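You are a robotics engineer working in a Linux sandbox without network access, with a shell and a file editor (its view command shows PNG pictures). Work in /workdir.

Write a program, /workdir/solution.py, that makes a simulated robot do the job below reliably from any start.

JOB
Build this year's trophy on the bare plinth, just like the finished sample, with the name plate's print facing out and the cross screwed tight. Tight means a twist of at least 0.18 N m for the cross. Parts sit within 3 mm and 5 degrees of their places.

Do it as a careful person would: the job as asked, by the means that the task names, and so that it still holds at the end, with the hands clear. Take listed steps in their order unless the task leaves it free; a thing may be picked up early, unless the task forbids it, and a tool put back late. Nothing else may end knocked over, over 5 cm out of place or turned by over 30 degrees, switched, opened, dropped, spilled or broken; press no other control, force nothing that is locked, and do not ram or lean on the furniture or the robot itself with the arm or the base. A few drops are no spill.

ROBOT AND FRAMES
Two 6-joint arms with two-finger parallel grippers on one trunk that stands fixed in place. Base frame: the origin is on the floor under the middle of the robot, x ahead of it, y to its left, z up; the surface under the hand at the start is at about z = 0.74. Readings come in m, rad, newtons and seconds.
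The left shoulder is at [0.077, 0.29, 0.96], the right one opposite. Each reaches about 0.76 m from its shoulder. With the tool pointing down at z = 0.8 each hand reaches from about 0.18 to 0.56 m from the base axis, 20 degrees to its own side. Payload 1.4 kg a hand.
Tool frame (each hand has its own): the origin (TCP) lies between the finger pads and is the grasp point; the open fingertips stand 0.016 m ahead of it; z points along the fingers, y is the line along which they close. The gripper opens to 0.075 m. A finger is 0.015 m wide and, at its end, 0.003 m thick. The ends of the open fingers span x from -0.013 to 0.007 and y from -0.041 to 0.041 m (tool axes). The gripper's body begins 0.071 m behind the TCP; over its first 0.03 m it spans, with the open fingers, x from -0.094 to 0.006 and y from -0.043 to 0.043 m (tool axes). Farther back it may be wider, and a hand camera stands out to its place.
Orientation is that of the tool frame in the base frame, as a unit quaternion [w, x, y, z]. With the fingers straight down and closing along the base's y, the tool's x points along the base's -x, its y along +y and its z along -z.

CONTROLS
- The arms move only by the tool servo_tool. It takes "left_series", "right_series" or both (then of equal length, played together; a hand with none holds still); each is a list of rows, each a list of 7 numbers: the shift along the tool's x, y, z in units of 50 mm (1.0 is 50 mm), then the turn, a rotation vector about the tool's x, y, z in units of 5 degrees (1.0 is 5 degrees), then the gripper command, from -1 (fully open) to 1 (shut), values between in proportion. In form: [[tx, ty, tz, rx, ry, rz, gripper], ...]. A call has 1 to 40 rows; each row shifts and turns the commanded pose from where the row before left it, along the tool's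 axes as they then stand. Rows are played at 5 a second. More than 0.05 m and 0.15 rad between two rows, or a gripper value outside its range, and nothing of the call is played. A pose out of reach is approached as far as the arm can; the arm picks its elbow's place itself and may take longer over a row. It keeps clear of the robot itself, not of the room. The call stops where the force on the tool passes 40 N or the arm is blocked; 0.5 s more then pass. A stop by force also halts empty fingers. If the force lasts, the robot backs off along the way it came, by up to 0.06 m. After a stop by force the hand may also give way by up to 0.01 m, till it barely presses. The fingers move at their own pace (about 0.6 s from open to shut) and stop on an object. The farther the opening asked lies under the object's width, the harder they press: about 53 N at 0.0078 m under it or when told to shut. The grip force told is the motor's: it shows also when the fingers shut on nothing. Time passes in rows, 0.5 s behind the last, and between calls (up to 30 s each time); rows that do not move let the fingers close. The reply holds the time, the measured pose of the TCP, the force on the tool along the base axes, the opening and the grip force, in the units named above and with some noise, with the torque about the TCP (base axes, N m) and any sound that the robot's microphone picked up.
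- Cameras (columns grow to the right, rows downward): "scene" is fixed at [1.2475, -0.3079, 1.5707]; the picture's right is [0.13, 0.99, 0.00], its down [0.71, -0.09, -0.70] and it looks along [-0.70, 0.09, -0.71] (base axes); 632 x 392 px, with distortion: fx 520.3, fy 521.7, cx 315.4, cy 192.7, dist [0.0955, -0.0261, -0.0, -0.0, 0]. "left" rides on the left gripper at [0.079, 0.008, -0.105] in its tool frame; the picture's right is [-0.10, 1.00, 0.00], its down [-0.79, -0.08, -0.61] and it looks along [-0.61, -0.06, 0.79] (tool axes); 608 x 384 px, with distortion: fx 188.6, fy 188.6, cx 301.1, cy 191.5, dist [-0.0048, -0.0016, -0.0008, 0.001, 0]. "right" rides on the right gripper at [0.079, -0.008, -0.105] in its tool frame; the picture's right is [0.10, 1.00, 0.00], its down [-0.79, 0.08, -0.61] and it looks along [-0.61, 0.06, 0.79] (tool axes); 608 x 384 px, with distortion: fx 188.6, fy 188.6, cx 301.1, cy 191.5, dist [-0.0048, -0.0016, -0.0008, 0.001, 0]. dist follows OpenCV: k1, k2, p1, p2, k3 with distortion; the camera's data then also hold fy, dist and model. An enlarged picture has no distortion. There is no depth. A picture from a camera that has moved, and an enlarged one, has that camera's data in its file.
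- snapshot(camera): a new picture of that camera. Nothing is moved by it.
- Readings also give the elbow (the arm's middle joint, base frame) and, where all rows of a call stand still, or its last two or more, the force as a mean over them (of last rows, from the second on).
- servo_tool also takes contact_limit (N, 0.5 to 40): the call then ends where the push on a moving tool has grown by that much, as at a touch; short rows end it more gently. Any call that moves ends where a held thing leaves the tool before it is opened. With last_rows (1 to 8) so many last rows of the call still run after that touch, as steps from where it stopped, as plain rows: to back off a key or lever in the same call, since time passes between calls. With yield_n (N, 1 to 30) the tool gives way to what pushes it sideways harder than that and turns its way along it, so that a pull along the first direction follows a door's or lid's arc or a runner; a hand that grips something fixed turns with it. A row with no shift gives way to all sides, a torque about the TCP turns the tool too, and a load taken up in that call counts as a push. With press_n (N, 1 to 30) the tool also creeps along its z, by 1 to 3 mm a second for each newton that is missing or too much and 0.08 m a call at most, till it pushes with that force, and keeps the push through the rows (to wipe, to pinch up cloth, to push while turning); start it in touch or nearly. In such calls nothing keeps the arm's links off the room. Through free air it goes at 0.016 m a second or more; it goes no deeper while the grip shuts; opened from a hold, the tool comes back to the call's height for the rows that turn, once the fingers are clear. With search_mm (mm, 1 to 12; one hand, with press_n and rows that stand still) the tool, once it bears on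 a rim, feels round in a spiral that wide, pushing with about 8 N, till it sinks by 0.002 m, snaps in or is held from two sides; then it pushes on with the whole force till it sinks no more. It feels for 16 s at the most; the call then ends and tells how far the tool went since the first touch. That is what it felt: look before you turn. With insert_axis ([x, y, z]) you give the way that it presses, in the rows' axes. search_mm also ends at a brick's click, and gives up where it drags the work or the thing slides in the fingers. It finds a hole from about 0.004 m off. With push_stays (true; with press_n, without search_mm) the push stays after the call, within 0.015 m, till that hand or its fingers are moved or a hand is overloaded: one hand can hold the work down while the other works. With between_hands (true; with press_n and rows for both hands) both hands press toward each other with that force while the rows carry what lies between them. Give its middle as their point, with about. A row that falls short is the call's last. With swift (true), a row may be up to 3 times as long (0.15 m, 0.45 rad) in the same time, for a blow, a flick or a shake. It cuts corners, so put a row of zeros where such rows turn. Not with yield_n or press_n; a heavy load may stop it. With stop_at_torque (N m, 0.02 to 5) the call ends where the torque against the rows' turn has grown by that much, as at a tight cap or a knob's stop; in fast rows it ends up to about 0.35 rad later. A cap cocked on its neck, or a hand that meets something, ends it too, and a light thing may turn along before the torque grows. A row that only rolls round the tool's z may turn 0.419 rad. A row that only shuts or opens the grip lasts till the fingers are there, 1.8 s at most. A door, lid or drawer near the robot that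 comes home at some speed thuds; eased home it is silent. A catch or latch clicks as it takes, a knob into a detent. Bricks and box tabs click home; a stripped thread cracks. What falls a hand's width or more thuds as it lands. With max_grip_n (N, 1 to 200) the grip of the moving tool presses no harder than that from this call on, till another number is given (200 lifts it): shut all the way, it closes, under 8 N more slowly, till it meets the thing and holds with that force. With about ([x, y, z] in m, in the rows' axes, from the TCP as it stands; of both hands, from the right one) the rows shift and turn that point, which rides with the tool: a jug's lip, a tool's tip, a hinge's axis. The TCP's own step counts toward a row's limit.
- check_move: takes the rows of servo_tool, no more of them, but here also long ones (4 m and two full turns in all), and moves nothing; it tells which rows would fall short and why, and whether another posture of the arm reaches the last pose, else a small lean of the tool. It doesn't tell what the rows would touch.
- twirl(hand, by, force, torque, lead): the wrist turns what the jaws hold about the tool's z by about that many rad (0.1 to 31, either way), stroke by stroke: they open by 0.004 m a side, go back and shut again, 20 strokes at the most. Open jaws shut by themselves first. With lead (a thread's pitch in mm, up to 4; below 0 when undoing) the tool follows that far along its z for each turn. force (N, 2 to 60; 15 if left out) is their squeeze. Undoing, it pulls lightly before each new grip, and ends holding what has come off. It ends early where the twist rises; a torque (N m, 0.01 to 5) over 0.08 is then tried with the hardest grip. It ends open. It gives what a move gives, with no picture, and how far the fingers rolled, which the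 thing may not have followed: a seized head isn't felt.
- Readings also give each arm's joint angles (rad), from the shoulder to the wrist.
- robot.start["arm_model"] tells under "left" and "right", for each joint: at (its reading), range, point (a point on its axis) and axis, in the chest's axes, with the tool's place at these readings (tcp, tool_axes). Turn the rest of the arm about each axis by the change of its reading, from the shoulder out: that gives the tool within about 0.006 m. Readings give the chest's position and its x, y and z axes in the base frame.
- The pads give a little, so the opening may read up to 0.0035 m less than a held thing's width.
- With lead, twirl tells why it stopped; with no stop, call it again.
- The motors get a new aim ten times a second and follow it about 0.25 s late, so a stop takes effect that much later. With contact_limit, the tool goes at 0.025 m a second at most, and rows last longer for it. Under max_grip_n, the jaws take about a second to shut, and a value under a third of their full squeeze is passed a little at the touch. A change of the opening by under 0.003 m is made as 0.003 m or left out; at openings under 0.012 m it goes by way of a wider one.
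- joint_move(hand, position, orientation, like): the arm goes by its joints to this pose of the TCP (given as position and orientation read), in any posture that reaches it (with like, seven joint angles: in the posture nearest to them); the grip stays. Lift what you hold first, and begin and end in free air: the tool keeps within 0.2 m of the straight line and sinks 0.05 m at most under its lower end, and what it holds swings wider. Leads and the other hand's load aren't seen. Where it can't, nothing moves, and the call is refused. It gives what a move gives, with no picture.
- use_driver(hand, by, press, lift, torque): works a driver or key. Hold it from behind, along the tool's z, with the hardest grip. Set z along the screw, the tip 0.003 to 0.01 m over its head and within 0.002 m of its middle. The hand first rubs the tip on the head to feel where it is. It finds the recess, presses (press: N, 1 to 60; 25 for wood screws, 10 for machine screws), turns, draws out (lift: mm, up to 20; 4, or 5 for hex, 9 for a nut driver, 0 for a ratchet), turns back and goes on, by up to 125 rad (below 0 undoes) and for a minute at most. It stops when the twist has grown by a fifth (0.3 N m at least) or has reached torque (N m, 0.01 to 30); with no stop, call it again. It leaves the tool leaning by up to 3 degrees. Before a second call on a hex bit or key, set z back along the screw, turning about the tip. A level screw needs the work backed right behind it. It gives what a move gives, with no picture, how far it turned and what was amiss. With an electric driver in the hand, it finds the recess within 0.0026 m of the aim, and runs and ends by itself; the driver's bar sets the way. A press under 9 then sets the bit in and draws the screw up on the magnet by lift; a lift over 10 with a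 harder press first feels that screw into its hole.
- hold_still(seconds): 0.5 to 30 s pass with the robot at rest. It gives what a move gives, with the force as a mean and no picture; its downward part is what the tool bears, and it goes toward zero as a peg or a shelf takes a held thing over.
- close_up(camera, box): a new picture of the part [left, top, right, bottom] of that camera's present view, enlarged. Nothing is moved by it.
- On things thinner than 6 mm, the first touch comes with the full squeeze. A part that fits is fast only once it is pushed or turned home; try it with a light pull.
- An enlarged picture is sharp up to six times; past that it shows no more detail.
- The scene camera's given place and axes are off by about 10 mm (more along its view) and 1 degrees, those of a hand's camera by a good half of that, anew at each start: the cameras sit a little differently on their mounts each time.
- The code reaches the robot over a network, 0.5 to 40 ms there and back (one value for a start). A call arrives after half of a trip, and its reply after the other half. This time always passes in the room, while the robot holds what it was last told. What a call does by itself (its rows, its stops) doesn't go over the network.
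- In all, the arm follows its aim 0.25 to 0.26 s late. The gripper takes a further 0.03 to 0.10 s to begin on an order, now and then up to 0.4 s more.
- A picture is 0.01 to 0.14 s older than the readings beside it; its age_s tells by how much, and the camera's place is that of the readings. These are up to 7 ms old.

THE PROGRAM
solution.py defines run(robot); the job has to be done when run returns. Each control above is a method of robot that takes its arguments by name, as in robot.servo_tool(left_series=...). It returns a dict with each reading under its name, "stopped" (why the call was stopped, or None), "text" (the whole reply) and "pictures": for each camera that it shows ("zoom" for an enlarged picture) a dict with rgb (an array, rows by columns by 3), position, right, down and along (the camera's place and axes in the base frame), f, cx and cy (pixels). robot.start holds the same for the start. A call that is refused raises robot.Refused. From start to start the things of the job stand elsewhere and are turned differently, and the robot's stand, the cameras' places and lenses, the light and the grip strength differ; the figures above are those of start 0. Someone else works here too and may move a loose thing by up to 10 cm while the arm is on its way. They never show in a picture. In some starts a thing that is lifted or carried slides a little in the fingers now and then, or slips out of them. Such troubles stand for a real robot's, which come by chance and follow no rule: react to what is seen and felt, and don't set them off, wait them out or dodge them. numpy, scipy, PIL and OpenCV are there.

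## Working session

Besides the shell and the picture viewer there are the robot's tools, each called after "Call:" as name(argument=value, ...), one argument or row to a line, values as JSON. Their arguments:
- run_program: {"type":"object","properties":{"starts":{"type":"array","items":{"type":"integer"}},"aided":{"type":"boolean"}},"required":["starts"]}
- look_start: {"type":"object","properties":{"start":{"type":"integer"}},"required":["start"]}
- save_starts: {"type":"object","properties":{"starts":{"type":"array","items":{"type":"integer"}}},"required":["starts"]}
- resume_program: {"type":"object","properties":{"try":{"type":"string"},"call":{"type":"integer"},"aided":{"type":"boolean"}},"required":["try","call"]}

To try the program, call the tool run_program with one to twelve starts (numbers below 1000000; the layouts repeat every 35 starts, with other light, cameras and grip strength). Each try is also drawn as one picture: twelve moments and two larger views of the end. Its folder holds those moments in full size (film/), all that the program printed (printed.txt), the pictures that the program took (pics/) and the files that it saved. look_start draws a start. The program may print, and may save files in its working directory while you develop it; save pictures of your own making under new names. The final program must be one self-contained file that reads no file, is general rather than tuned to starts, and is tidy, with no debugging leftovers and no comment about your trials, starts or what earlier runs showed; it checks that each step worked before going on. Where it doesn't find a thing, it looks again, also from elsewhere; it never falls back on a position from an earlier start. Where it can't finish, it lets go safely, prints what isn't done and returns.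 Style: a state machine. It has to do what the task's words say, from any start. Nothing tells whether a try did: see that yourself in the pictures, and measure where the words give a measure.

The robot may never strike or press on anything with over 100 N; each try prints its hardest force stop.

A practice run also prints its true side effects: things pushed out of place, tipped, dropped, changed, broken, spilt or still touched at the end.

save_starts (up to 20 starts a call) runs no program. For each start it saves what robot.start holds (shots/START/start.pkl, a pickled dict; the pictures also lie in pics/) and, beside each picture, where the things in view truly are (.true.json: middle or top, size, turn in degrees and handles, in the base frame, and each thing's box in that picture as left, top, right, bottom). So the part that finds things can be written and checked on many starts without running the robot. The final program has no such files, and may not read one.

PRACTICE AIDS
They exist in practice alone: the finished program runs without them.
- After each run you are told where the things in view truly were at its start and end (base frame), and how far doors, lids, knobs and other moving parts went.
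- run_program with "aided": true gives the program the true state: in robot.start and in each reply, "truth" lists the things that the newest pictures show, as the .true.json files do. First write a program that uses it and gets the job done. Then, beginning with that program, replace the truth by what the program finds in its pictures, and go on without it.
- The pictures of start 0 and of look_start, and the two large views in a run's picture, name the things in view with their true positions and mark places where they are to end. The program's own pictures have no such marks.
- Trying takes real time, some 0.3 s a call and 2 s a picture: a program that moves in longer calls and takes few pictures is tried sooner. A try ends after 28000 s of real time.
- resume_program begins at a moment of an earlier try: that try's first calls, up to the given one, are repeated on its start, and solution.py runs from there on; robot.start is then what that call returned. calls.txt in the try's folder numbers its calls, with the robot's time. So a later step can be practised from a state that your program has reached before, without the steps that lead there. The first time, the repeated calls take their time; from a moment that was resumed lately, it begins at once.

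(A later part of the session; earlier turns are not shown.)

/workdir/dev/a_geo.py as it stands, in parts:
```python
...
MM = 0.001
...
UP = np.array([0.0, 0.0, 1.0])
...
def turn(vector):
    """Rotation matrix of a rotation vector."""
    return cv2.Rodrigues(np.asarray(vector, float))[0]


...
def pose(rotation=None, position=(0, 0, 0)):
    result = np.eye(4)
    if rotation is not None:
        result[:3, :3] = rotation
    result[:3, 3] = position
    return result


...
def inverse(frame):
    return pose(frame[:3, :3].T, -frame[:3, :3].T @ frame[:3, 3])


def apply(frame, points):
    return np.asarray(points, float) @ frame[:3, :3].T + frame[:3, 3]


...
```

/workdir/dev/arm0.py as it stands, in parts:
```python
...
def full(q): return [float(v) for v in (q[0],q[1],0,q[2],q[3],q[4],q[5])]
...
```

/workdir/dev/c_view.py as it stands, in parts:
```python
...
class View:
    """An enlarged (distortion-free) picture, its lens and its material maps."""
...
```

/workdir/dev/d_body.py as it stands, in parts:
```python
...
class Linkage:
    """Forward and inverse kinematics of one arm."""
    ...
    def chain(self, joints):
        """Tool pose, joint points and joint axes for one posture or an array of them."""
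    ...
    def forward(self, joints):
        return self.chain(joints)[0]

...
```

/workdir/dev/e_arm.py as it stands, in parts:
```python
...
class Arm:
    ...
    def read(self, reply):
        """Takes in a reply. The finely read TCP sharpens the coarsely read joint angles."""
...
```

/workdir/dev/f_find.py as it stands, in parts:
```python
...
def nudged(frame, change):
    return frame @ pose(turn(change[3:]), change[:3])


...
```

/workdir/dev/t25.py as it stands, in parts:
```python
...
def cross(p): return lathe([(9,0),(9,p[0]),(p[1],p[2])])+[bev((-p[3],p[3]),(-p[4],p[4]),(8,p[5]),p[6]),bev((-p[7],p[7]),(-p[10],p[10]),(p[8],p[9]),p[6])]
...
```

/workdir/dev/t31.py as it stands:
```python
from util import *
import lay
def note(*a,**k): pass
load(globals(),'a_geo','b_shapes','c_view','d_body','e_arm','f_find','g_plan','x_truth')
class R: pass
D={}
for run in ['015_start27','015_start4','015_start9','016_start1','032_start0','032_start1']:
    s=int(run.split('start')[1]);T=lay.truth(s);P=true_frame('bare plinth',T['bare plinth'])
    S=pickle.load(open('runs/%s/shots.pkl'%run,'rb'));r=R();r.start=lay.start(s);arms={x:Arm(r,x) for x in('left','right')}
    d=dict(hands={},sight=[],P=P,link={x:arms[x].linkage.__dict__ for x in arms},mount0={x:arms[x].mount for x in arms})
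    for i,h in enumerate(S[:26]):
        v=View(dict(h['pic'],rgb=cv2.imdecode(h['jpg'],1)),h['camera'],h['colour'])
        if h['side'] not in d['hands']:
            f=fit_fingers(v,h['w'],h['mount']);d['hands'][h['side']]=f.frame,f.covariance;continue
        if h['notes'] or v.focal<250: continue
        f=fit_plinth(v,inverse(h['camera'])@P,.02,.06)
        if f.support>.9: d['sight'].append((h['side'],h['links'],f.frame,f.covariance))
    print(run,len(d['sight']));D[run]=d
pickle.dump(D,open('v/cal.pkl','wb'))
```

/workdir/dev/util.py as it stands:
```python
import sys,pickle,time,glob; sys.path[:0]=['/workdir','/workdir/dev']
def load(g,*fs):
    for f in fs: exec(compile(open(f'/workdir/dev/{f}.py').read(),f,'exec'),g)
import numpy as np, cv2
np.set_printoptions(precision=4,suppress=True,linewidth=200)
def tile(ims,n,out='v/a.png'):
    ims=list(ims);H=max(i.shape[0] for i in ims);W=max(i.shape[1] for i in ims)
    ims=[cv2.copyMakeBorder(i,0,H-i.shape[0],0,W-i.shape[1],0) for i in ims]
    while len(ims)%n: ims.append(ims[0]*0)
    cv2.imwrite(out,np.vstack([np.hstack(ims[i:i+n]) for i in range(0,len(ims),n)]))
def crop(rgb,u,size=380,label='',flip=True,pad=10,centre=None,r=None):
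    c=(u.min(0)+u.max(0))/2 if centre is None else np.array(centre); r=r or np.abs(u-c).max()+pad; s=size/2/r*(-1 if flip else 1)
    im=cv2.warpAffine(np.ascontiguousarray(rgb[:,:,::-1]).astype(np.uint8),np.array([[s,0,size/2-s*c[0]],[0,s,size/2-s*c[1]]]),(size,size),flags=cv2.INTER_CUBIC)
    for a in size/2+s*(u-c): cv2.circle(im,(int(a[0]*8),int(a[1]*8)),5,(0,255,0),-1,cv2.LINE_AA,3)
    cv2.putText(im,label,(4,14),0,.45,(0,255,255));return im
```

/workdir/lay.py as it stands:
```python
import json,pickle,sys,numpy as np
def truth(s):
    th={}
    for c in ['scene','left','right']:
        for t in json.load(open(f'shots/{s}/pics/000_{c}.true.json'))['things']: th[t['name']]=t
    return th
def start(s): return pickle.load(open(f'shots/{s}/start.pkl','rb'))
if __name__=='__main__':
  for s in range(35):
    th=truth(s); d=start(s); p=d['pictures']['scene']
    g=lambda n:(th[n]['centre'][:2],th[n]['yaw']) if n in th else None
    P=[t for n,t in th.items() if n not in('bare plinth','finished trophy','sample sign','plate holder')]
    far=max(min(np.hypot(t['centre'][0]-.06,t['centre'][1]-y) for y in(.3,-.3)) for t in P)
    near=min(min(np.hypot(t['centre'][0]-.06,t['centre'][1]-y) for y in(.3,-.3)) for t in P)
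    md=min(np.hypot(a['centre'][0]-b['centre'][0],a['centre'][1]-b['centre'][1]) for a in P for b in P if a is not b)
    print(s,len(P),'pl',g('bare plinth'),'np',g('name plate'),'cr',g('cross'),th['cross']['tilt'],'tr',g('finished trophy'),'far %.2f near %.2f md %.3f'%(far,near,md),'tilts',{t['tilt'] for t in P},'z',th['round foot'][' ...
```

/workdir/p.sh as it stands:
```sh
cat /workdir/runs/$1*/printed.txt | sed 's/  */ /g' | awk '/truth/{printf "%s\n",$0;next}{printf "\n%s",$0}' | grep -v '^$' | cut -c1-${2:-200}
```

```bash
cd /workdir && python3 -c "
import pickle
for r in ['015_start27','016_start1','019_start1']:
    S=pickle.load(open('runs/%s/shots.pkl'%r,'rb'));print(r,type(S[0]),len(S),[type(x) for x in S[0]] if isinstance(S[0],list) else S[0].keys())
"; cat dev/x_common.py | cut -c1-260; grep -n "shots" runs/015_start27/solution.py | cut -c1-260
```

```text
015_start27 <class 'list'> 5 [<class 'dict'>, <class 'dict'>, <class 'dict'>, <class 'dict'>, <class 'dict'>, <class 'dict'>, <class 'dict'>, <class 'dict'>, <class 'dict'>, <class 'dict'>, <class 'dict'>, <class 'dict'>, <class 'dict'>, <class 'dict'>, <class 'dict'>, <class 'dict'>, <class 'dict'>, <class 'dict'>, <class 'dict'>, <class 'dict'>, <class 'dict'>, <class 'dict'>, <class 'dict'>, <class 'dict'>, <class 'dict'>, <class 'dict'>, <class 'dict'>, <class 'dict'>, <class 'dict'>, <class 'dict'>, <class 'dict'>, <class 'dict'>, <class 'dict'>, <class 'dict'>, <class 'dict'>, <class 'dict'>, <class 'dict'>, <class 'dict'>, <class 'dict'>, <class 'dict'>, <class 'dict'>, <class 'dict'>, <class 'dict'>, <class 'dict'>, <class 'dict'>, <class 'dict'>, <class 'dict'>, <class 'dict'>, <class 'dict'>, <class 'dict'>, <class 'dict'>, <class 'dict'>, <class 'dict'>, <class 'dict'>, <class 'dict'>, <class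 'dict'>, <class 'dict'>, <class 'dict'>, <class 'dict'>, <class 'dict'>, <class 'dict'>, <class 'dict'>, <class 'dict'>, <class 'dict'>, <class 'dict'>, <class 'dict'>, <class 'dict'>, <class 'dict'>, <class 'dict'>, <class 'dict'>, <class 'dict'>, <class 'dict'>, <class 'dict'>, <class 'dict'>, <class 'dict'>, <class 'dict'>, <class 'dict'>, <class 'dict'>, <class 'dict'>, <class 'dict'>, <class 'dict'>, <class 'dict'>, <class 'dict'>, <class 'dict'>, <class 'dict'>, <class 'dict'>, <class 'dict'>, <class 'dict'>, <class 'dict'>, <class 'dict'>, <class 'dict'>, <class 'dict'>, <class 'dict'>, <class 'dict'>, <class 'dict'>, <class 'dict'>, <class 'dict'>, <class 'dict'>, <class 'dict'>, <class 'dict'>, <class 'dict'>, <class 'dict'>, <class 'dict'>, <class 'dict'>, <class 'dict'>]
016_start1 <class 'dict'> 52 dict_keys(['pic', 'jpg', 'side', 'links', 'camera', 'mount', 'w', 'call', 'colour', 'fits', 'notes'])
019_start1 <class 'dict'> 13 dict_keys(['pic', 'jpg', 'side', 'links', 'camera', 'mount', 'w', 'call', 'colour', 'fits', 'notes'])

import pickle
np.set_printoptions(precision=4,suppress=True,linewidth=200)
def obstacles(T):
    O=[prism(.55,0,.74,1.2,1.6)]
    for n,t in T.items():
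        x,y,z=t['centre'];s=t['size'];yaw=t['yaw']*DEG
        if n in('bare plinth','finished trophy'):
            O+=[prism(x,y,.77 if n[0]=='b' else .8,s[0],s[1],yaw),prism(x+.01*np.cos(yaw+np.pi/2),y+.01*np.sin(yaw+np.pi/2),t['foot_top_z'][1],radius=.004 if n[0]=='b' else .025)]
        elif n=='cross': O.append(prism(x,y,.76,radius=.022))
        elif n in PROFILES: O.append(prism(x,y,t['foot_top_z'][1],radius=s[0]/2))
        else: O.append(prism(x,y,t['foot_top_z'][1],s[0],s[1],yaw))
    return O
def parkq(A):
    sg=np.sign(A.linkage.base[1])
    return A.posture(pose(leaning(sg*.7,.3),(0.26,sg*.47,0.98)))
926:        pickle.dump((SHOTS,T,robot.start,J.plinth,[(A.offsets,A.mount) for A in J.arms]),open('shots.pkl','wb'))
```

```bash
cd /workdir && python3 -c "
import pickle
S=pickle.load(open('runs/015_start27/shots.pkl','rb'))[0];print({k:(type(v).__name__) for k,v in S[3].items()})
"; python3 - <<'E'
p='/workdir/dev/t31.py';s=open(p).read()
s=s.replace("r=R();","S=S[0] if isinstance(S[0],list) else S;r=R();")
s=s.replace("v=View(dict(h['pic'],rgb=cv2.imdecode(h['jpg'],1)),h['camera'],h['colour'])","v=View(dict(h['pic'],rgb=cv2.imdecode(h['jpg'],1)) if 'jpg' in h else h['pic'],h['camera'],h.get('colour'))")
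s=s.replace("h['notes'] or","h.get('notes') or")
open(p,'w').write(s)
E
python3 dev/t31.py && time python3 dev/t32.py
```

```text
{'pic': 'dict', 'side': 'str', 'links': 'ndarray', 'camera': 'ndarray', 'mount': 'ndarray', 'w': 'float', 'tag': 'list'}
015_start27 16
015_start4 17Traceback (most recent call last):
  File "/workdir/dev/t31.py", line 8, in <module>
    s=int(run.split('start')[1]);T=lay.truth(s);P=true_frame('bare plinth',T['bare plinth'])
                                                                           ~^^^^^^^^^^^^^^^
KeyError: 'bare plinth'
```

```bash
cd /workdir && sed -i "s/'015_start9',//" dev/t31.py && python3 dev/t31.py && time python3 dev/t32.py
```

```text
015_start27 16
015_start4 17
016_start1 18
032_start0 7
032_start1 18
()
   015_start27 [0.6 0.9 0.9 5.8 5.  3.7] P [10.  -0.1 -3.5  0.   0.   5.5]
   015_start4 [1.3 0.9 1.2 6.2 4.  3.9] P [-3.4  3.1 -2.   0.   0.   4.2]
   016_start1 [0.8 0.8 1.2 6.1 7.3 2. ] P [  2.2  -3.5  -2.2   0.    0.  -14.5]
   032_start0 [2.  1.4 1.7 4.  6.1 3.9] P [ 14.5 -10.8  -9.1  -0.    0.  -19.7]
   032_start1 [0.8 0.8 1.1 7.6 6.2 2. ] P [ 1.1 -2.1 -5.9  0.   0.  -7.7]
('tilt',)
   015_start27 [0.5 0.9 0.7 4.1 3.1 3.5] P [ 9.4 -0.7 -7.1 -0.7 14.5  4.3]
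   015_start4 [1.3 0.7 1.  2.8 2.9 4.1] P [-4.5  3.2 -5.   1.4 15.7  3.8]
   016_start1 [0.7 0.7 0.5 2.8 2.9 1.9] P [ 0.2 -2.8 -8.   2.1 23.9 -9.4]
   032_start0 [1.9 1.  0.9 2.9 5.4 4.3] P [ 11.2 -13.4 -14.6  -2.3  13.6 -22.8]
   032_start1 [0.4 0.7 0.6 2.1 2.1 2.3] P [-0.2 -2.2 -9.   2.  22.7 -8.4]
('flex',)
   015_start27 [0.6 0.7 0.9 5.2 4.2 3.8] P [ 9.8  0.3 -2.5 -0.   0.   4.3] 
       flex [ -0.    0.7   3.3   9.6 -17.8   0.1  -0.    0.3  -0.7  -1.7  -2.1  -1.5]
   015_start4 [1.1 0.9 1.  4.5 4.3 3.1] P [-3.9 -0.3 -2.3  0.   0.  -2.9] 
       flex [ 0.   0.9 -0.4 13.7 -9.5  0.2  0.   1.6  1.1 13.3 11.8  0.5]
   016_start1 [0.7 0.9 0.7 4.1 7.  2.3] P [ 1.  -2.6 -2.4  0.   0.  -7.6] 
       flex [ -0.    1.3   2.   12.7   3.7   0.1   0.    1.7   2.9  16.1 -24.4   0.2]
   032_start0 [1.5 1.1 0.9 4.1 3.5 3.8] P [ 13.9  -9.  -12.5  -0.    0.  -17.9] 
       flex [-0.   2.1 19.5  8.1 13.5  0.6 -0.   0.5  5.6 -1.9 -0.1 -0. ]
   032_start1 [0.4 0.6 0.6 5.1 5.7 2.6] P [ 1.8 -0.5 -4.5 -0.   0.  -4. ] 
       flex [ -0.    2.    2.8  13.9  -6.2   0.   -0.    1.5   6.1   7.9 -40.1   0.3]
('gain',)
   015_start27 [0.6 0.6 0.8 5.2 3.9 3.6] P [10.7  2.3 -0.1 -0.   0.   8.8] 
       gain [ 1.3 11.4  5.  -3.3  5.4  0.8 -2.5 -0.6 -4.8 -5.6  5.7 -9. ]
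   015_start4 [0.9 0.9 0.9 5.  3.9 2.7] P [-5.6  1.   1.2 -0.   0.  -0.2] 
       gain [ 6.5  9.9  2.3 -4.2  1.1  4.6  4.  11.5  0.4 -7.4  1.8  0.2]
   016_start1 [0.7 0.9 0.8 4.3 7.1 2.2] P [ 1.4 -2.5 -0.3  0.   0.  -7.9] 
       gain [  0.1  14.1   5.1  -1.7   0.8  -2.1  -2.3   5.5  -4.9 -15.1   5.4  -2.4]
   032_start0 [1.1 0.8 2.  4.1 4.8 3.5] P [ 11.5  -9.1  -8.8  -0.    0.  -11.8] 
       gain [  9.8  11.8  -1.5 -15.2   2.1   2.5  -0.2  -1.2   0.7   0.2  -0.1   0.2]
   032_start1 [0.5 0.6 0.6 5.2 5.7 2.4] P [ 1.4  0.5 -2.2  0.   0.  -3.2] 
       gain [  0.9  15.6  -1.2 -14.9  -1.3   2.3  -0.   15.6   6.6  -2.9  10.5  -3.8]
('base',)
   015_start27 [0.5 0.9 0.7 4.  3.  3.4] P [11.7 -1.  -1.7 -0.   0.   3.3]
   015_start4 [0.7 0.6 0.9 2.5 2.7 2.1] P [-3.7  1.9 -1.2  0.   0.   0.7]
   016_start1 [0.6 0.7 0.4 2.6 3.  1.9] P [ 3.3 -2.9 -0.3  0.   0.  -8.6]
   032_start0 [1.8 0.9 0.6 3.6 5.6 4.1] P [ 13.8 -10.7  -5.6  -0.    0.  -17.6]
   032_start1 [0.4 0.6 0.5 2.2 1.9 2.2] P [ 3.  -2.3 -1.4  0.   0.  -7.5]
('flex', 'gain')
   015_start27 [0.5 0.6 0.7 5.2 3.9 3.6] P [10.7  2.2 -0.6  0.   0.   9. ]
   015_start4 [0.8 0.9 0.9 4.5 3.4 2.5] P [-5.1  1.4 -0.6  0.   0.  -0.9]
   016_start1 [0.7 0.9 0.8 4.2 7.  2.1] P [ 1.4 -2.6 -1.   0.   0.  -7.1]
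   032_start0 [0.6 0.7 0.7 4.2 2.8 4.1] P [ 12.   -9.9  -7.7  -0.    0.  -15.3]
   032_start1 [0.4 0.6 0.6 4.8 5.7 2.2] P [ 1.8  0.3 -2.1 -0.   0.  -2.8]
('flex', 'gain', 'base')
   015_start27 [0.6 0.6 0.6 3.5 2.4 2.7] P [10.9 -0.6 -0.8  0.   0.   3.9]
   015_start4 [0.6 0.4 0.7 1.6 2.8 1.9] P [-4.8  1.   0.3 -0.   0.  -1.1]
   016_start1 [0.5 0.6 0.4 2.2 2.6 1.3] P [ 2.5 -3.2 -1.1  0.   0.  -8.9]
   032_start0 [0.8 0.7 0.6 3.9 3.5 2.9] P [ 10.8  -6.8  -5.4   0.    0.  -14.1]
   032_start1 [0.3 0.5 0.3 1.6 1.6 2.1] P [ 2.8 -1.6 -0.4 -0.   0.  -6.7]
real	4m2.716s
user	5m1.345s
sys	0m0.112s
```

```bash
cd /workdir && cat > dev/t33.py <<'E'
from util import *
def note(*a,**k): pass
load(globals(),'a_geo','b_shapes','c_view','d_body','e_arm','f_find','g_plan','x_truth')
D=pickle.load(open('v/cal.pkl','rb'))
def link(d): L=Linkage.__new__(Linkage);L.__dict__=d;return L
def grav(L,q):
    tool,p,ax=L.chain(q);W=[(10.3,p[2],2),(13.7,p[3],3),(5.4,apply(tool,(-.03,0,-.1)),6)]
    return np.array([sum(ax[j]@np.cross(x-p[j],-w*UP) for w,x,k in W if k>j) for j in range(6)])
def solve(d,on):
    Ls={s:link(x) for s,x in d['link'].items()};sides=['left','right']
    pri=np.r_[[.02,.02,.02,.04,.04,.04],[.001]*3+[.01]*3,np.array([0,.003,.005,.02,.02,.02])*('flex' in on),np.full(6,.02)*('gain' in on),np.array([.002*('shift' in on)]*3+[.02,.02,0])*('base' in on)]
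    S={s:[x for x in d['sight'] if x[0]==s] for s in sides};q0=np.mean([q for _,q,_,_ in d['sight']],0)
    Q={s:np.array([x[1] for x in S[s]]) for s in sides};G={s:np.array([grav(Ls[s],x[1]) for x in S[s]]) for s in sides}
    U={s:np.array([inverse(x[2]) for x in S[s]]) for s in sides};W={s:np.array([np.linalg.inv(np.linalg.cholesky(x[3]+np.diag([.0004**2]*3+[.002**2]*3))) for x in S[s]]) for s in sides}
    def res(x,raw=False):
        V={s:(x[30*k:30*k+30]*pri).reshape(5,6) for k,s in enumerate(sides)};P=nudged(d['P'],x[60:]*np.r_[.02,.02,.005,0,0,.05]);rows=[]
        for s in sides:
            if not S[s]: continue
            v=V[s];L=Ls[s];base=pose(None,L.base)@pose(turn(v[4,3:]),v[4,:3])@pose(None,-L.base)
            E=U[s]@nudged(d['hands'][s][0],v[1])@np.linalg.inv(base@L.forward(Q[s]+v[0]+v[2]*G[s]+v[3]*(Q[s]-q0)))@P
            e=np.c_[E[:,:3,3],(E[:,2,1]-E[:,1,2])/2,(E[:,0,2]-E[:,2,0])/2,(E[:,1,0]-E[:,0,1])/2]
            rows.append(e if raw else np.einsum('nij,nj->ni',W[s],e))
        return np.vstack(rows) if raw else np.r_[x,np.vstack(rows).ravel()]
    x=least_squares(res,np.zeros(66),max_nfev=15).x;e=res(x,True)
    return np.sqrt((e**2).mean(0))/MM,(x[:60].reshape(2,30)*pri).reshape(2,5,6)/MM,x[60:]*np.r_[.02,.02,.005,0,0,.05]/MM,e/MM
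np.set_printoptions(precision=1)
for on in [('base',),('base','flex'),('base','gain')]:
    print(on)
    for k,d in D.items():
        r,v,p,e=solve(d,on);print('  ',k,r,'P',p[[0,1,2,5]],'base',v[:,4,3:5].ravel(),'mnt',v[:,1,3:].ravel(),'\n       off',v[:,0].ravel(),*(['flex',v[:,2,1:5].ravel()] if 'flex' in on else ['gain',v[:,3].ravel()] if 'gain' in on else []))
E
time OMP_NUM_THREADS=1 python3 dev/t33.py
```

```text
('base',)
   015_start27 [0.5 0.9 0.7 4.  2.9 3.4] P [11.9 -1.3 -2.2  3.1] base [ -2.9 -20.    1.8 -14.2] mnt [-2.9  2.2  1.8 -0.5  7.6  0.2] 
       off [  3.6  24.1  -5.3 -48.2  21.5  17.7  12.7  12.8  -3.8 -50.5  25.2 -23.6]
   015_start4 [1.  0.7 1.  3.  2.5 3.6] P [-2.5  2.3 -1.1  4.2] base [ -4.  -26.6  -8.9  -8.2] mnt [ -0.9  -9.7   1.4   7.3   8.7 -11. ] 
       off [-10.   18.4   8.6   6.4   2.5  18.8 -14.5  11.3  -7.6  29.7 -28.   64.5]
   016_start1 [0.6 0.7 0.5 2.6 2.9 1.9] P [  3.7  -3.1  -0.7 -10.1] base [  1.3 -19.1  -3.7 -23.6] mnt [-5.4  8.  -0.7  3.  -4.2 -2.7] 
       off [  5.2  18.4  -2.6 -22.7  -1.8 -35.1 -11.9  17.3   4.6  -3.7  17.5  38.6]
   032_start0 [1.5 0.8 0.6 3.8 5.7 4. ] P [ 17.2  -8.9 -11.3  -9.7] base [ -2.4 -25.1  19.7  22.4] mnt [-4.8 -0.4 -5.5  2.7  5.  -0.8] 
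       off [  -5.7   22.2   29.5 -100.6  -12.6   60.1  -19.5   12.8   21.9  -38.7    2.5   -1.2]
   032_start1 [0.5 0.6 0.5 2.2 2.  2.3] P [ 3.5 -2.3 -2.7 -8.8] base [  0.2 -21.9  -1.3 -21.9] mnt [-5.8  5.8 -1.9  1.3 -4.1 -1.7] 
       off [  2.9  15.4   9.  -30.2  -2.1 -33.4  -8.8  17.1  10.6 -10.8  18.9  41.4]
('base', 'flex')
   015_start27 [0.5 0.7 0.7 3.4 2.2 3.5] P [11.  -0.8 -1.4  4. ] base [ -3.4 -19.7   4.7 -17.8] mnt [-2.8 -1.4  2.4 -0.9  7.2  1.6] 
       off [  5.6  16.5  -4.1 -53.2  23.2  19.4  14.3  12.   -4.9 -44.7  25.2 -22.4] flex [  0.6   1.4  -3.7 -20.5   0.6  -0.   -8.7  20. ]
   015_start4 [0.9 0.6 0.8 1.9 2.8 3. ] P [-3.8  0.5 -0.1 -0.1] base [ -3.6 -24.5  -2.9 -12.2] mnt [-0.6 -8.3  0.6  5.1  7.5 -9.9] 
       off [ -5.4  12.2  -6.6   8.6   2.5  19.2 -14.1   1.3   6.3  23.8 -27.3  67.7] flex [ 0.8  2.9  4.2  0.1  1.3 -0.8 17.9 20.9]
   016_start1 [0.5 0.6 0.4 2.1 2.7 1.5] P [ 2.7 -3.2 -2.1 -9.8] base [ -3.5 -22.1   1.2 -25.6] mnt [-3.3  6.7 -2.4  1.7 -5.  -2.1] 
       off [  7.5  15.8   2.  -28.5  -0.7 -32.4  -9.3  11.8  14.9  -9.2  18.8  40. ] flex [ 0.7  0.8  5.5 15.6  1.1 -0.7 15.2 16.5]
   032_start0 [0.9 0.7 0.5 3.9 3.9 3. ] P [ 12.9  -6.4  -7.8 -12.4] base [-11.9 -28.2  13.8  12.6] mnt [-4.2 -4.1 -1.2  1.9  2.9 -1.2] 
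       off [ -1.5   3.7 -31.3 -94.8  -8.5  54.6 -13.2   6.2   9.2 -29.8  -3.4  10.5] flex [ 2.  14.9 -4.1 11.4  0.4  2.8 -1.9 -0. ]
   032_start1 [0.3 0.5 0.4 1.6 1.8 2.2] P [ 3.1 -2.3 -2.6 -8.6] base [ -2.4 -21.4   1.3 -21.3] mnt [-4.8  6.8 -2.5  0.8 -5.5 -1.4] 
       off [  4.7   9.    3.8 -32.2  -0.3 -32.2  -7.2  12.9  -7.6  -9.7  20.4  42. ] flex [ 1.1  1.6 12.8 12.1  1.1  3.5  5.5  0.1]
('base', 'gain')
   015_start27 [0.6 0.7 0.6 3.4 2.4 2.7] P [11.3 -0.7 -1.4  3.6] base [ -3.1 -20.9   3.2 -15.7] mnt [-4.2 -5.7  2.4 -0.3  7.7  1.1] 
       off [  4.   14.5   7.6 -58.5  21.6  18.7  15.2   9.7  -1.7 -48.4  26.5 -21.2] gain [ 0.2 11.3  4.4  3.5  8.4 -3.3  0.5  3.1 -2.6 -3.8 -3.4 -2.5]
   015_start4 [0.7 0.6 0.8 2.  2.8 2.6] P [-5.   1.   2.6  0.6] base [ -5.3 -24.    0.8 -13.1] mnt [-0.2 -6.3  0.2  4.6  2.5 -9.8] 
       off [ -4.9  11.8   0.4  22.8   2.8  19.4 -10.6   4.2  -1.8  34.8 -24.4  69.6] gain [ 5.9 11.   3.7 -3.8 -2.   3.1  5.1 10.7  0.1 -7.   0.4  2.3]
   016_start1 [0.5 0.6 0.5 2.2 2.8 1.4] P [ 2.3 -3.6  1.8 -9.9] base [ -3.8 -22.6   1.4 -25.9] mnt [-3.5  6.1 -2.3  1.9 -4.2 -2.1] 
       off [  8.7  16.5  -5.8 -15.3   0.2 -31.2  -9.8  17.4  -2.9   8.1  19.6  39.7] gain [ 1.   5.5 -0.5 -7.3 -4.  -1.6  1.7  3.2 -3.1 -8.8 -4.8  0.7]
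   032_start0 [0.9 0.8 0.8 3.9 3.9 2.7] P [12.5 -5.  -8.3 -6.9] base [ -6.5 -30.3  13.8  15.8] mnt [-4.9 -5.6 -2.1  2.   4.2 -0.9] 
       off [ -6.8   3.4  45.  -94.2 -11.8  59.  -13.    9.   18.1 -28.2  -4.2   5.3] gain [ 8.2 18.9  3.3 -0.7  0.8  2.8 -0.2 -1.1  0.8  0.3 -0.  -0.2]
   032_start1 [0.3 0.5 0.4 1.6 1.6 2.1] P [ 2.7 -1.5 -0.4 -7.3] base [ -4.1 -22.6   1.2 -21.9] mnt [-5.   8.5 -2.7  0.9 -5.7 -1.4] 
       off [  3.9  14.7   1.5 -17.5   0.8 -32.2  -5.3  15.3   2.3  -1.1  20.3  42.8] gain [  1.5   7.7  -1.6 -11.1  -6.    2.8   0.2   6.9   0.2  -5.8  -1.1  -1.7]
real	0m10.100s
user	0m9.915s
sys	0m0.097s
```

```bash
cd /workdir && for r in 026 027 028 029; do echo == $r; sh p.sh $r 190 | grep truth | tail -4; done; cat > dev/t34.py <<'E'
from util import *
import json,lay
ims=[]
for s in range(35):
    best=None
    for c in('scene','left','right'):
        for t in json.load(open(f'shots/{s}/pics/000_{c}.true.json'))['things']:
            if t['name']=='finished trophy' and best is None: best=c,t
    if not best: continue
    c,t=best;b=[v for k,v in t.items() if 'box' in k][0];rgb=lay.start(s)['pictures'][c]['rgb']
    ims.append(crop(rgb,np.array(b,float).reshape(2,2),230,'%d %s %.0f'%(s,c,t['yaw']),flip=c!='scene',pad=2))
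tile(ims,8)
E
python3 dev/t34.py
```

```text
== 026
1400[1] turn -74.82 -75.66 [-2.05 -0.16 0.12] [-0.3 -2.5 0.5] [0.18, 0.0, 0.04] 12.60 [-2.9, 10.8, 16.1] truth [(0.952, -22.0), (0.84, -92.0)] 64.0
1403[1] turn -79.71 -80.71 [-1.8 0.42 0.22] [-1.2 -3. -0.8] [0.12, -0.05, -0.04] 12.30 [-3.4, 9.8, 17.1] truth [(0.952, -22.0), (0.84, -92.0)] 64.0
1406[1] turn -85.40 -85.75 [-1.3 0.6 0.07] [-0.9 -1.1 0.9] [0.13, -0.03, -0.04] 11.90 [-3.5, 9.8, 14.7] truth [(0.952, -22.0), (0.84, -92.0)] 64.0
1409[1] turn -90.55 -90.79 [-0.91 0.33 -0.07] [-2. -2.2 -0.8] [0.07, -0.01, -0.12] 11.30 [-4.3, 9.8, 16.6] truth [(0.952, -22.0), (0.84, -92.0)] 64.0
== 027
1401[2] turn -15.69 -20.00 [-6.99 1.83 -0.69] [-0.7 -1.8 0.9] [0.16, 0.05, 0.28] 29.50 truth [(0.952, -31.0), (0.84, -101.0)] 56.0
1404[2] turn -17.48 -22.50 [-6.67 2.03 -0.48] [-0.4 -1.5 -0.3] [0.13, 0.16, 0.34] 29.50 truth [(0.952, -31.0), (0.84, -101.0)] 56.0
1407[2] turn -19.74 -25.00 [-7.08 2.94 -1.09] [-0.3 -2.7 1.6] [0.12, 0.16, 0.31] 29.70 truth [(0.952, -32.0), (0.84, -102.0)] 55.0
1410[2] turn -21.82 -27.50 [-7.14 3.78 -1.01] [-0.8 -2.6 1.8] [0.13, 0.11, 0.31] 29.80 truth [(0.952, -33.0), (0.84, -103.0)] 54.0
== 028
1401[2] twist 1.30 -1.00 [ 0.65 -1.37 -0.66] [-2.6 0.6 -0.4] [0.1, -0.56, 0.38] Kdq [ 0.87 0.47 0.4 -0.19 0.22 1.19] 30.10 truth [(0.952, -21.0), (0.84, -92.0)] 65.0
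1403[2] twist 1.40 -1.38 [ 0.84 -1.63 -0.8 ] [-3. 0.8 -0.5] [0.06, -0.55, 0.39] Kdq [ 0.31 0.7 0.24 -0.14 0.12 1.1 ] 30.10 truth [(0.952, -21.0), (0.84, -92.0)] 65.0
1405[2] twist 1.50 -1.47 [ 0.93 -1.85 -0.92] [-3.5 1.5 -0.1] [0.07, -0.63, 0.37] Kdq [ 0.52 0.94 0.48 -0.25 0.18 1.23] 30.10 truth [(0.952, -21.0), (0.84, -92.0)] 65.0
1407[2] twist 0.00 -1.17 [ 0.52 -1.15 -0.46] [0. 0.2 0.3] [0.02, -0.03, -0.11] Kdq [-0.09 1.07 0.36 -0.18 0.07 -0.26] 30.10 truth [(0.952, -21.0), (0.84, -92.0)] 65.0
== 029
1362[1] turn -26.72 -30.00 [ 1.83 0.05 -0.16] [ 0.5 -1.3 -0.1] [0.07, 0.08, 0.27] 9.70 [-0.4, 0.3, 20.6] truth [(0.952, -21.0), (0.84, -92.0)] 65.0
1370[2] closed 29.30 [-0.5 -0.1 1.2] [0.05, -0.08, 0.03] truth [(0.952, -21.0), (0.84, -92.0)] 65.0
```

View /workdir/v/a.png

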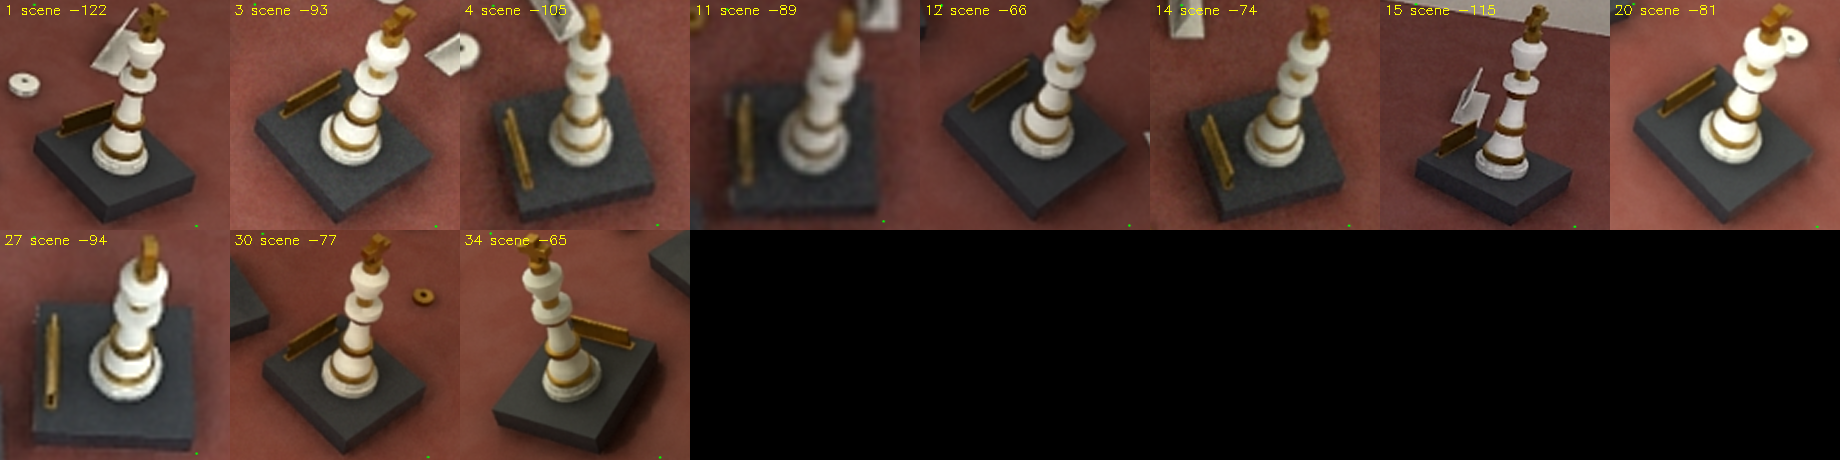

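```bash
cd /workdir && cat dev/e12.py; for r in 021 022 023; do echo == $r; sh p.sh $r 170 | head -${N:-26}; done
```

```text
def tr(robot,A,n='cross'):
    r=robot.snapshot(camera='scene');T={t['name']:t for t in r['truth']}
    print('      truth',[(t['centre'],t['yaw'],t['tilt'],t['foot_top_z']) for t in (T.get(n),T.get('bare plinth')) if t])
    return T
def main(robot):
    J=restore(RESUME,robot);A=J.arm;B=J.bench;tip,offset=J.tip,J.offset
    out=outward_of(A,tip);h0=heading_of(A.tool)
    tools=np.array([carrying(shifted(tip,(offset[2]-.0015-.002*(h0-h)/2/np.pi)*UP),J.hold,h) for h in np.linspace(h0,out-38*DEG,20)])
    A.move(A.posture(tools),.006)
    note('turn',(heading_of(A.tool)-h0)/DEG,((A.tool@J.hold)[:3,3]-tip[:3,3])/MM,A.force,A.reply[A.side+'_ft_torque']);print(tr(robot,A)['cross'])
    cross=A.tool@J.hold;cross=standing(*cross[:3,3],bearing(cross[:3,0]))
    A.set_opening(.045);A.load=None
    A.glide([shifted(A.tool,-.03*level(heading_of(A.tool))+.02*UP)]);tr(robot,A)
    A.set_opening(.026)
    def grip(c,h,lift=0): return pinching(c[:3,3],c[2,3]+.033+lift,h,55*DEG)
    def look(h):
        nonlocal cross
        seen=J.lookout.measure(A,'cross',cross,.003,(.01,.01,.1))
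        return seen
    B.built.append('cross')
    for k in range(11):
        hs=out+55*DEG-(out+55*DEG-bearing(cross[:3,0]))%(np.pi/2);he=out-45*DEG
        if k==0: A.glide([grip(cross,heading_of(A.tool),.02)])
        A.move(A.posture(np.array([grip(cross,h,.004) for h in np.linspace(heading_of(A.tool),hs,20)])),.02)
        seen=look(hs);cross=shifted(cross,seen[:3,3]-cross[:3,3])
        note('settle',A.settle(grip(cross,hs),(.001,.001,.0007),PAD_POINT))
        A.set_opening(0,max_grip_n=200);note('closed',A.opening/MM,A.reply[A.side+'_finger_force'],A.force,A.reply[A.side+'_ft_torque'])
        hold=inverse(A.tool)@cross;h0=heading_of(A.tool);marks=np.linspace(h0,he,4 if k<5 else 7)
        for a,b in zip(marks,marks[1:]):
            A.move(A.posture(np.array([carrying(shifted(cross,-.002*(h0-h)/2/np.pi*UP),hold,h) for h in np.linspace(a,b,8)[1:]])),.006)
            note('turn',k,(heading_of(A.tool)-h0)/DEG,((A.tool@hold)[:3,3]-cross[:3,3])/MM,A.force,A.reply[A.side+'_ft_torque'],A.opening/MM);T=tr(robot,A)
        cross=A.tool@hold;cross=standing(*cross[:3,3],bearing(cross[:3,0]))
        A.set_opening(.026);look(he);tr(robot,A)
        J.cross=cross;checkpoint(J,'stroke %d'%k)
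        if abs(T['bare plinth']['yaw']+90)>10: break
== 021
1163[0] measure cross 0.96 [ -0.8 0.03 -0.14 -5.09 -1.07 -10.7 ]
1181[0] settle 9
1182[0] closed 9.00 54.10 [2.9 1.7 0. ] [-0.01, 0.22, -0.01]
1184[0] turn 11 -6.79 -7.57 [ 1.63 -1.49 0.49] [-0.4 2.6 0. ] [-0.04, -0.06, -0.04] 9.00 truth [([0.378, -0.011, 0.954], 172.0, 0, [0.934, 0.974]), ([0.37, -0.011, 0.84],
1187[0] turn 11 -14.85 -15.15 [ 1.11 -1.77 0.04] [0.3 2.2 1.4] [-0.03, 0.05, -0.01] 9.00 truth [([0.378, -0.011, 0.954], 163.0, 0, [0.934, 0.974]), ([0.37, -0.011, 0.84],
1190[0] turn 11 -22.38 -22.72 [ 1.44 -2.14 0. ] [0.4 2.7 0. ] [0.02, 0.05, -0.02] 9.00 truth [([0.379, -0.012, 0.954], 156.0, 0, [0.934, 0.974]), ([0.371, -0.012, 0.84], 
1193[0] turn 11 -29.67 -30.29 [ 1.5 -1.81 0.11] [ 1. 3.4 -0.3] [-0.03, -0.15, -0.08] 9.00 truth [([0.379, -0.012, 0.954], 149.0, 0, [0.934, 0.974]), ([0.371, -0.012, 0.84
1196[0] turn 11 -37.37 -37.86 [ 1.44 -2.15 -0.16] [0.9 2.2 0.6] [0.1, -0.1, -0.05] 9.00 truth [([0.379, -0.012, 0.954], 141.0, 0, [0.934, 0.974]), ([0.371, -0.012, 0.84],
1199[0] turn 11 -44.98 -45.44 [ 1.33 -1.99 0.19] [0.7 2.3 0.7] [0.01, 0.05, -0.05] 9.00 truth [([0.379, -0.012, 0.954], 133.0, 0, [0.934, 0.974]), ([0.371, -0.012, 0.84],
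1202[0] turn 11 -52.26 -53.01 [ 0.96 -1.93 0.38] [ 0.4 1.7 -0.6] [0.02, -0.13, -0.08] 9.00 truth [([0.379, -0.012, 0.954], 126.0, 0, [0.934, 0.974]), ([0.371, -0.012, 0.8
1205[0] turn 11 -59.89 -60.58 [ 0.75 -2.1 0.15] [1.1 1.5 0.3] [0.06, -0.12, -0.08] 9.00 truth [([0.379, -0.012, 0.954], 118.0, 0, [0.934, 0.974]), ([0.371, -0.012, 0.84],
1208[0] turn 11 -67.51 -68.16 [ 0.25 -1.64 0.1 ] [ 1.6 2.1 -0.2] [-0.03, -0.02, -0.05] 9.00 truth [([0.379, -0.012, 0.954], 111.0, 0, [0.934, 0.974]), ([0.371, -0.012, 0.
1211[0] turn 11 -74.71 -75.73 [ 0.08 -1.69 -0.03] [1. 1.6 0.5] [-0.02, -0.15, -0.07] 9.00 truth [([0.379, -0.012, 0.954], 103.0, 0, [0.934, 0.974]), ([0.371, -0.012, 0.84
1214[0] turn 11 -82.53 -83.30 [-0.1 -1.48 -0.05] [1.1 1.8 0.2] [-0.05, -0.09, -0.07] 9.00 truth [([0.379, -0.012, 0.954], 96.0, 0, [0.934, 0.974]), ([0.371, -0.012, 0.84]
1217[0] turn 11 -89.92 -90.87 [-0.37 -1.41 -0.2 ] [1.4 3. 0.5] [-0.08, -0.03, 0.01] 9.00 truth [([0.379, -0.012, 0.954], 88.0, 0, [0.934, 0.974]), ([0.371, -0.012, 0.84],
1220[1] measure cross 0.93 [ 0.21 -0.58 -0.09 1.66 -4.55 -12.82] truth [([0.379, -0.012, 0.954], 88.0, 0, [0.934, 0.974]), ([0.371, -0.012, 0.84], -92.0, 0, [0.74, 0.939]
1224[2] measure cross 0.90 [ 0.18 -1.24 -0.35 1.27 -0.89 -4.58]
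1242[2] settle 9
1243[2] closed 9.00 54.10 [-1.3 1.8 -0.5] [0.05, -0.06, -0.06]
1245[2] turn 12 -7.06 -7.65 [ 1.32 -1.53 -0.03] [ 0.1 3.3 -0.8] [-0.02, 0.03, -0.07] 9.00 truth [([0.379, -0.012, 0.954], 82.0, 0, [0.934, 0.974]), ([0.371, -0.012, 0.84]
1248[2] turn 12 -14.63 -15.30 [ 1.39 -1.29 0.07] [-0.3 3.6 -0.2] [-0.01, -0.13, -0.08] 9.00 truth [([0.379, -0.012, 0.954], 74.0, 0, [0.934, 0.974]), ([0.371, -0.012, 0.8
1251[2] turn 12 -22.52 -22.95 [ 1.27 -1.07 0.02] [0. 3.4 0.1] [-0.04, 0.0, -0.09] 9.00 truth [([0.379, -0.012, 0.954], 66.0, 0, [0.934, 0.974]), ([0.371, -0.012, 0.84], -
1254[2] turn 12 -29.76 -30.59 [ 1.29 -1.17 0.02] [ 1. 3.5 -0.2] [-0.03, 0.0, -0.07] 9.00 truth [([0.379, -0.012, 0.954], 59.0, 0, [0.934, 0.974]), ([0.371, -0.012, 0.84],
1257[2] turn 12 -37.24 -38.24 [ 0.86 -0.57 -0.03] [0.4 2.4 0.2] [0.01, -0.14, -0.09] 9.00 truth [([0.379, -0.012, 0.954], 52.0, 0, [0.934, 0.974]), ([0.371, -0.012, 0.84]
1260[2] turn 12 -44.92 -45.89 [ 0.6 -0.4 -0.02] [1.8 2.6 0.3] [0.0, -0.12, -0.06] 9.00 truth [([0.379, -0.012, 0.954], 44.0, 0, [0.934, 0.974]), ([0.371, -0.012, 0.84], -
1263[2] turn 12 -52.50 -53.54 [ 0.39 -0.91 0.33] [1. 3.8 0.1] [-0.06, -0.04, -0.06] 9.00 truth [([0.379, -0.013, 0.954], 37.0, 0, [0.934, 0.974]), ([0.371, -0.012, 0.84],
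== 022
centre [ 5.2 19.18 -14.08 -2.04 6.53 9.13] [ 6.15 25.6 -21.77 6.02 7.29 11.17] band [ 4.07 18.04 13.79 12.71 9.69 10.87] load 6.131956122261155
centre [-18.68 2.59 -1.41 -3.13 -7.69 -17.31] [-21.84 2.5 0.19 -0.99 -10.15 -19.94] band [ 5.79 5.94 13.66 9.68 12.75 5.05] load 1.8291956326961174
time: 1269.3
left_position: [0.2553, 0.3009, 1.063]
left_orientation: [0.181, 0.054, 0.982, -0.017]
left_contact_force: [1.7, 0.7, 1.8]
left_ft_torque: [0.02, -0.03, -0.02]
left_gripper_width: 0.0459
centre [ 3.25 0.09 -3.27 2.96 5.5 2.91] [-0.66 -1. -2.95 -3.64 1.8 -2.54] band [ 4.33 16.98 10.29 16.93 12.33 9.48] load 6.081311184819347
time: 1279.8
left_position: [0.255, 0.3006, 1.0626]
left_orientation: [0.18, 0.055, 0.982, -0.018]
left_contact_force: [0.3, -1.0, -0.5]
left_ft_torque: [0.01, 0.08, 0.05]
left_gripper_width: 0.0459
l
centre [-4.97 4.66 -5.23 0.65 -4.51 -5.01] [ 4.69 1.07 -3.52 -1.19 1.88 1.03] band [ 5.9 6.14 12.13 14.62 12.5 10.87] load 1.7606556862415603
time: 1279.1
left_position: [0.2548, 0.3006, 1.0625]
left_orientation: [0.18, 0.054, 0.982, -0.017]
left_contact_force: [0.0, 0.6, 1.1]
left_ft_torque: [0.01, -0.03, -0.04]
left_gripper_width: 0.0459
left_finger_force: 0.0
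left_joint angles: [-0.03, -0.391, 0.0, 1.799, 1.375, 1.508, -0.129]
left_elbow: [-0.02, 0.2979, 1.2041]
== 023
sync took 0.7000000000000455
synced centre [-1.67 0.92 0.29 -5.5 0.07 -1.05] twist [ 1.12 0.3 0.16 2.57 -2.6 -1.1 ] band [ 5. 14.85 11.09 18.12 19.95 14.46] t 1255.3
sync took 0.7000000000000455
synced centre [ 0.99 -1. -2.84 0.18 2.51 1.72] twist [ 0.1 0.29 1.59 3.2 -3.66 -1.67] band [ 4.87 14.88 15.42 15.71 19.17 16.19] t 1261.2
small rows centre [ 0.95 -1.73 -2.47 1.62 2.07 0.69] twist [-0.18 -0.06 1.54 1.71 -2.76 -0.83] band [ 4.35 11.76 14.88 16.05 17.91 13.29] t 1275.6
sync took 0.8000000000001819
zero calls centre [-0.18 3.01 -5.9 -0.66 0.99 -1.01] twist [ 0.92 0.81 1.17 1.58 -2.76 -0.31] band [ 4.59 12.38 17.53 11.66 17.16 12.48] t 1310.5
sync took 0.7000000000000455
nudges centre [-1.41 3.11 -2.37 -5.33 1.58 -0.13] twist [ 1.55 0.65 0.48 2.87 -3.65 -2.49] band [ 5.1 15.03 11.85 19.54 18.39 16.99] t 1346.6
sync took 0.8000000000001819
long moves centre [ 1.46 -0.41 -6.15 1.68 2.16 1.31] twist [-0.05 0.49 2.44 4.07 -3.98 -0.86] band [ 6.03 16.23 10.15 19.68 18.49 16.51] t 1392.4
sync took 0.6999999999998181
grips centre [ 1.43 -0.06 -3.2 -1.21 2.8 0.93] twist [ 0.13 0.51 1.62 3.21 -4. -1.23] band [ 4.26 12.59 14.93 16.2 15.88 16.04] t 1426.3
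real time 89
```

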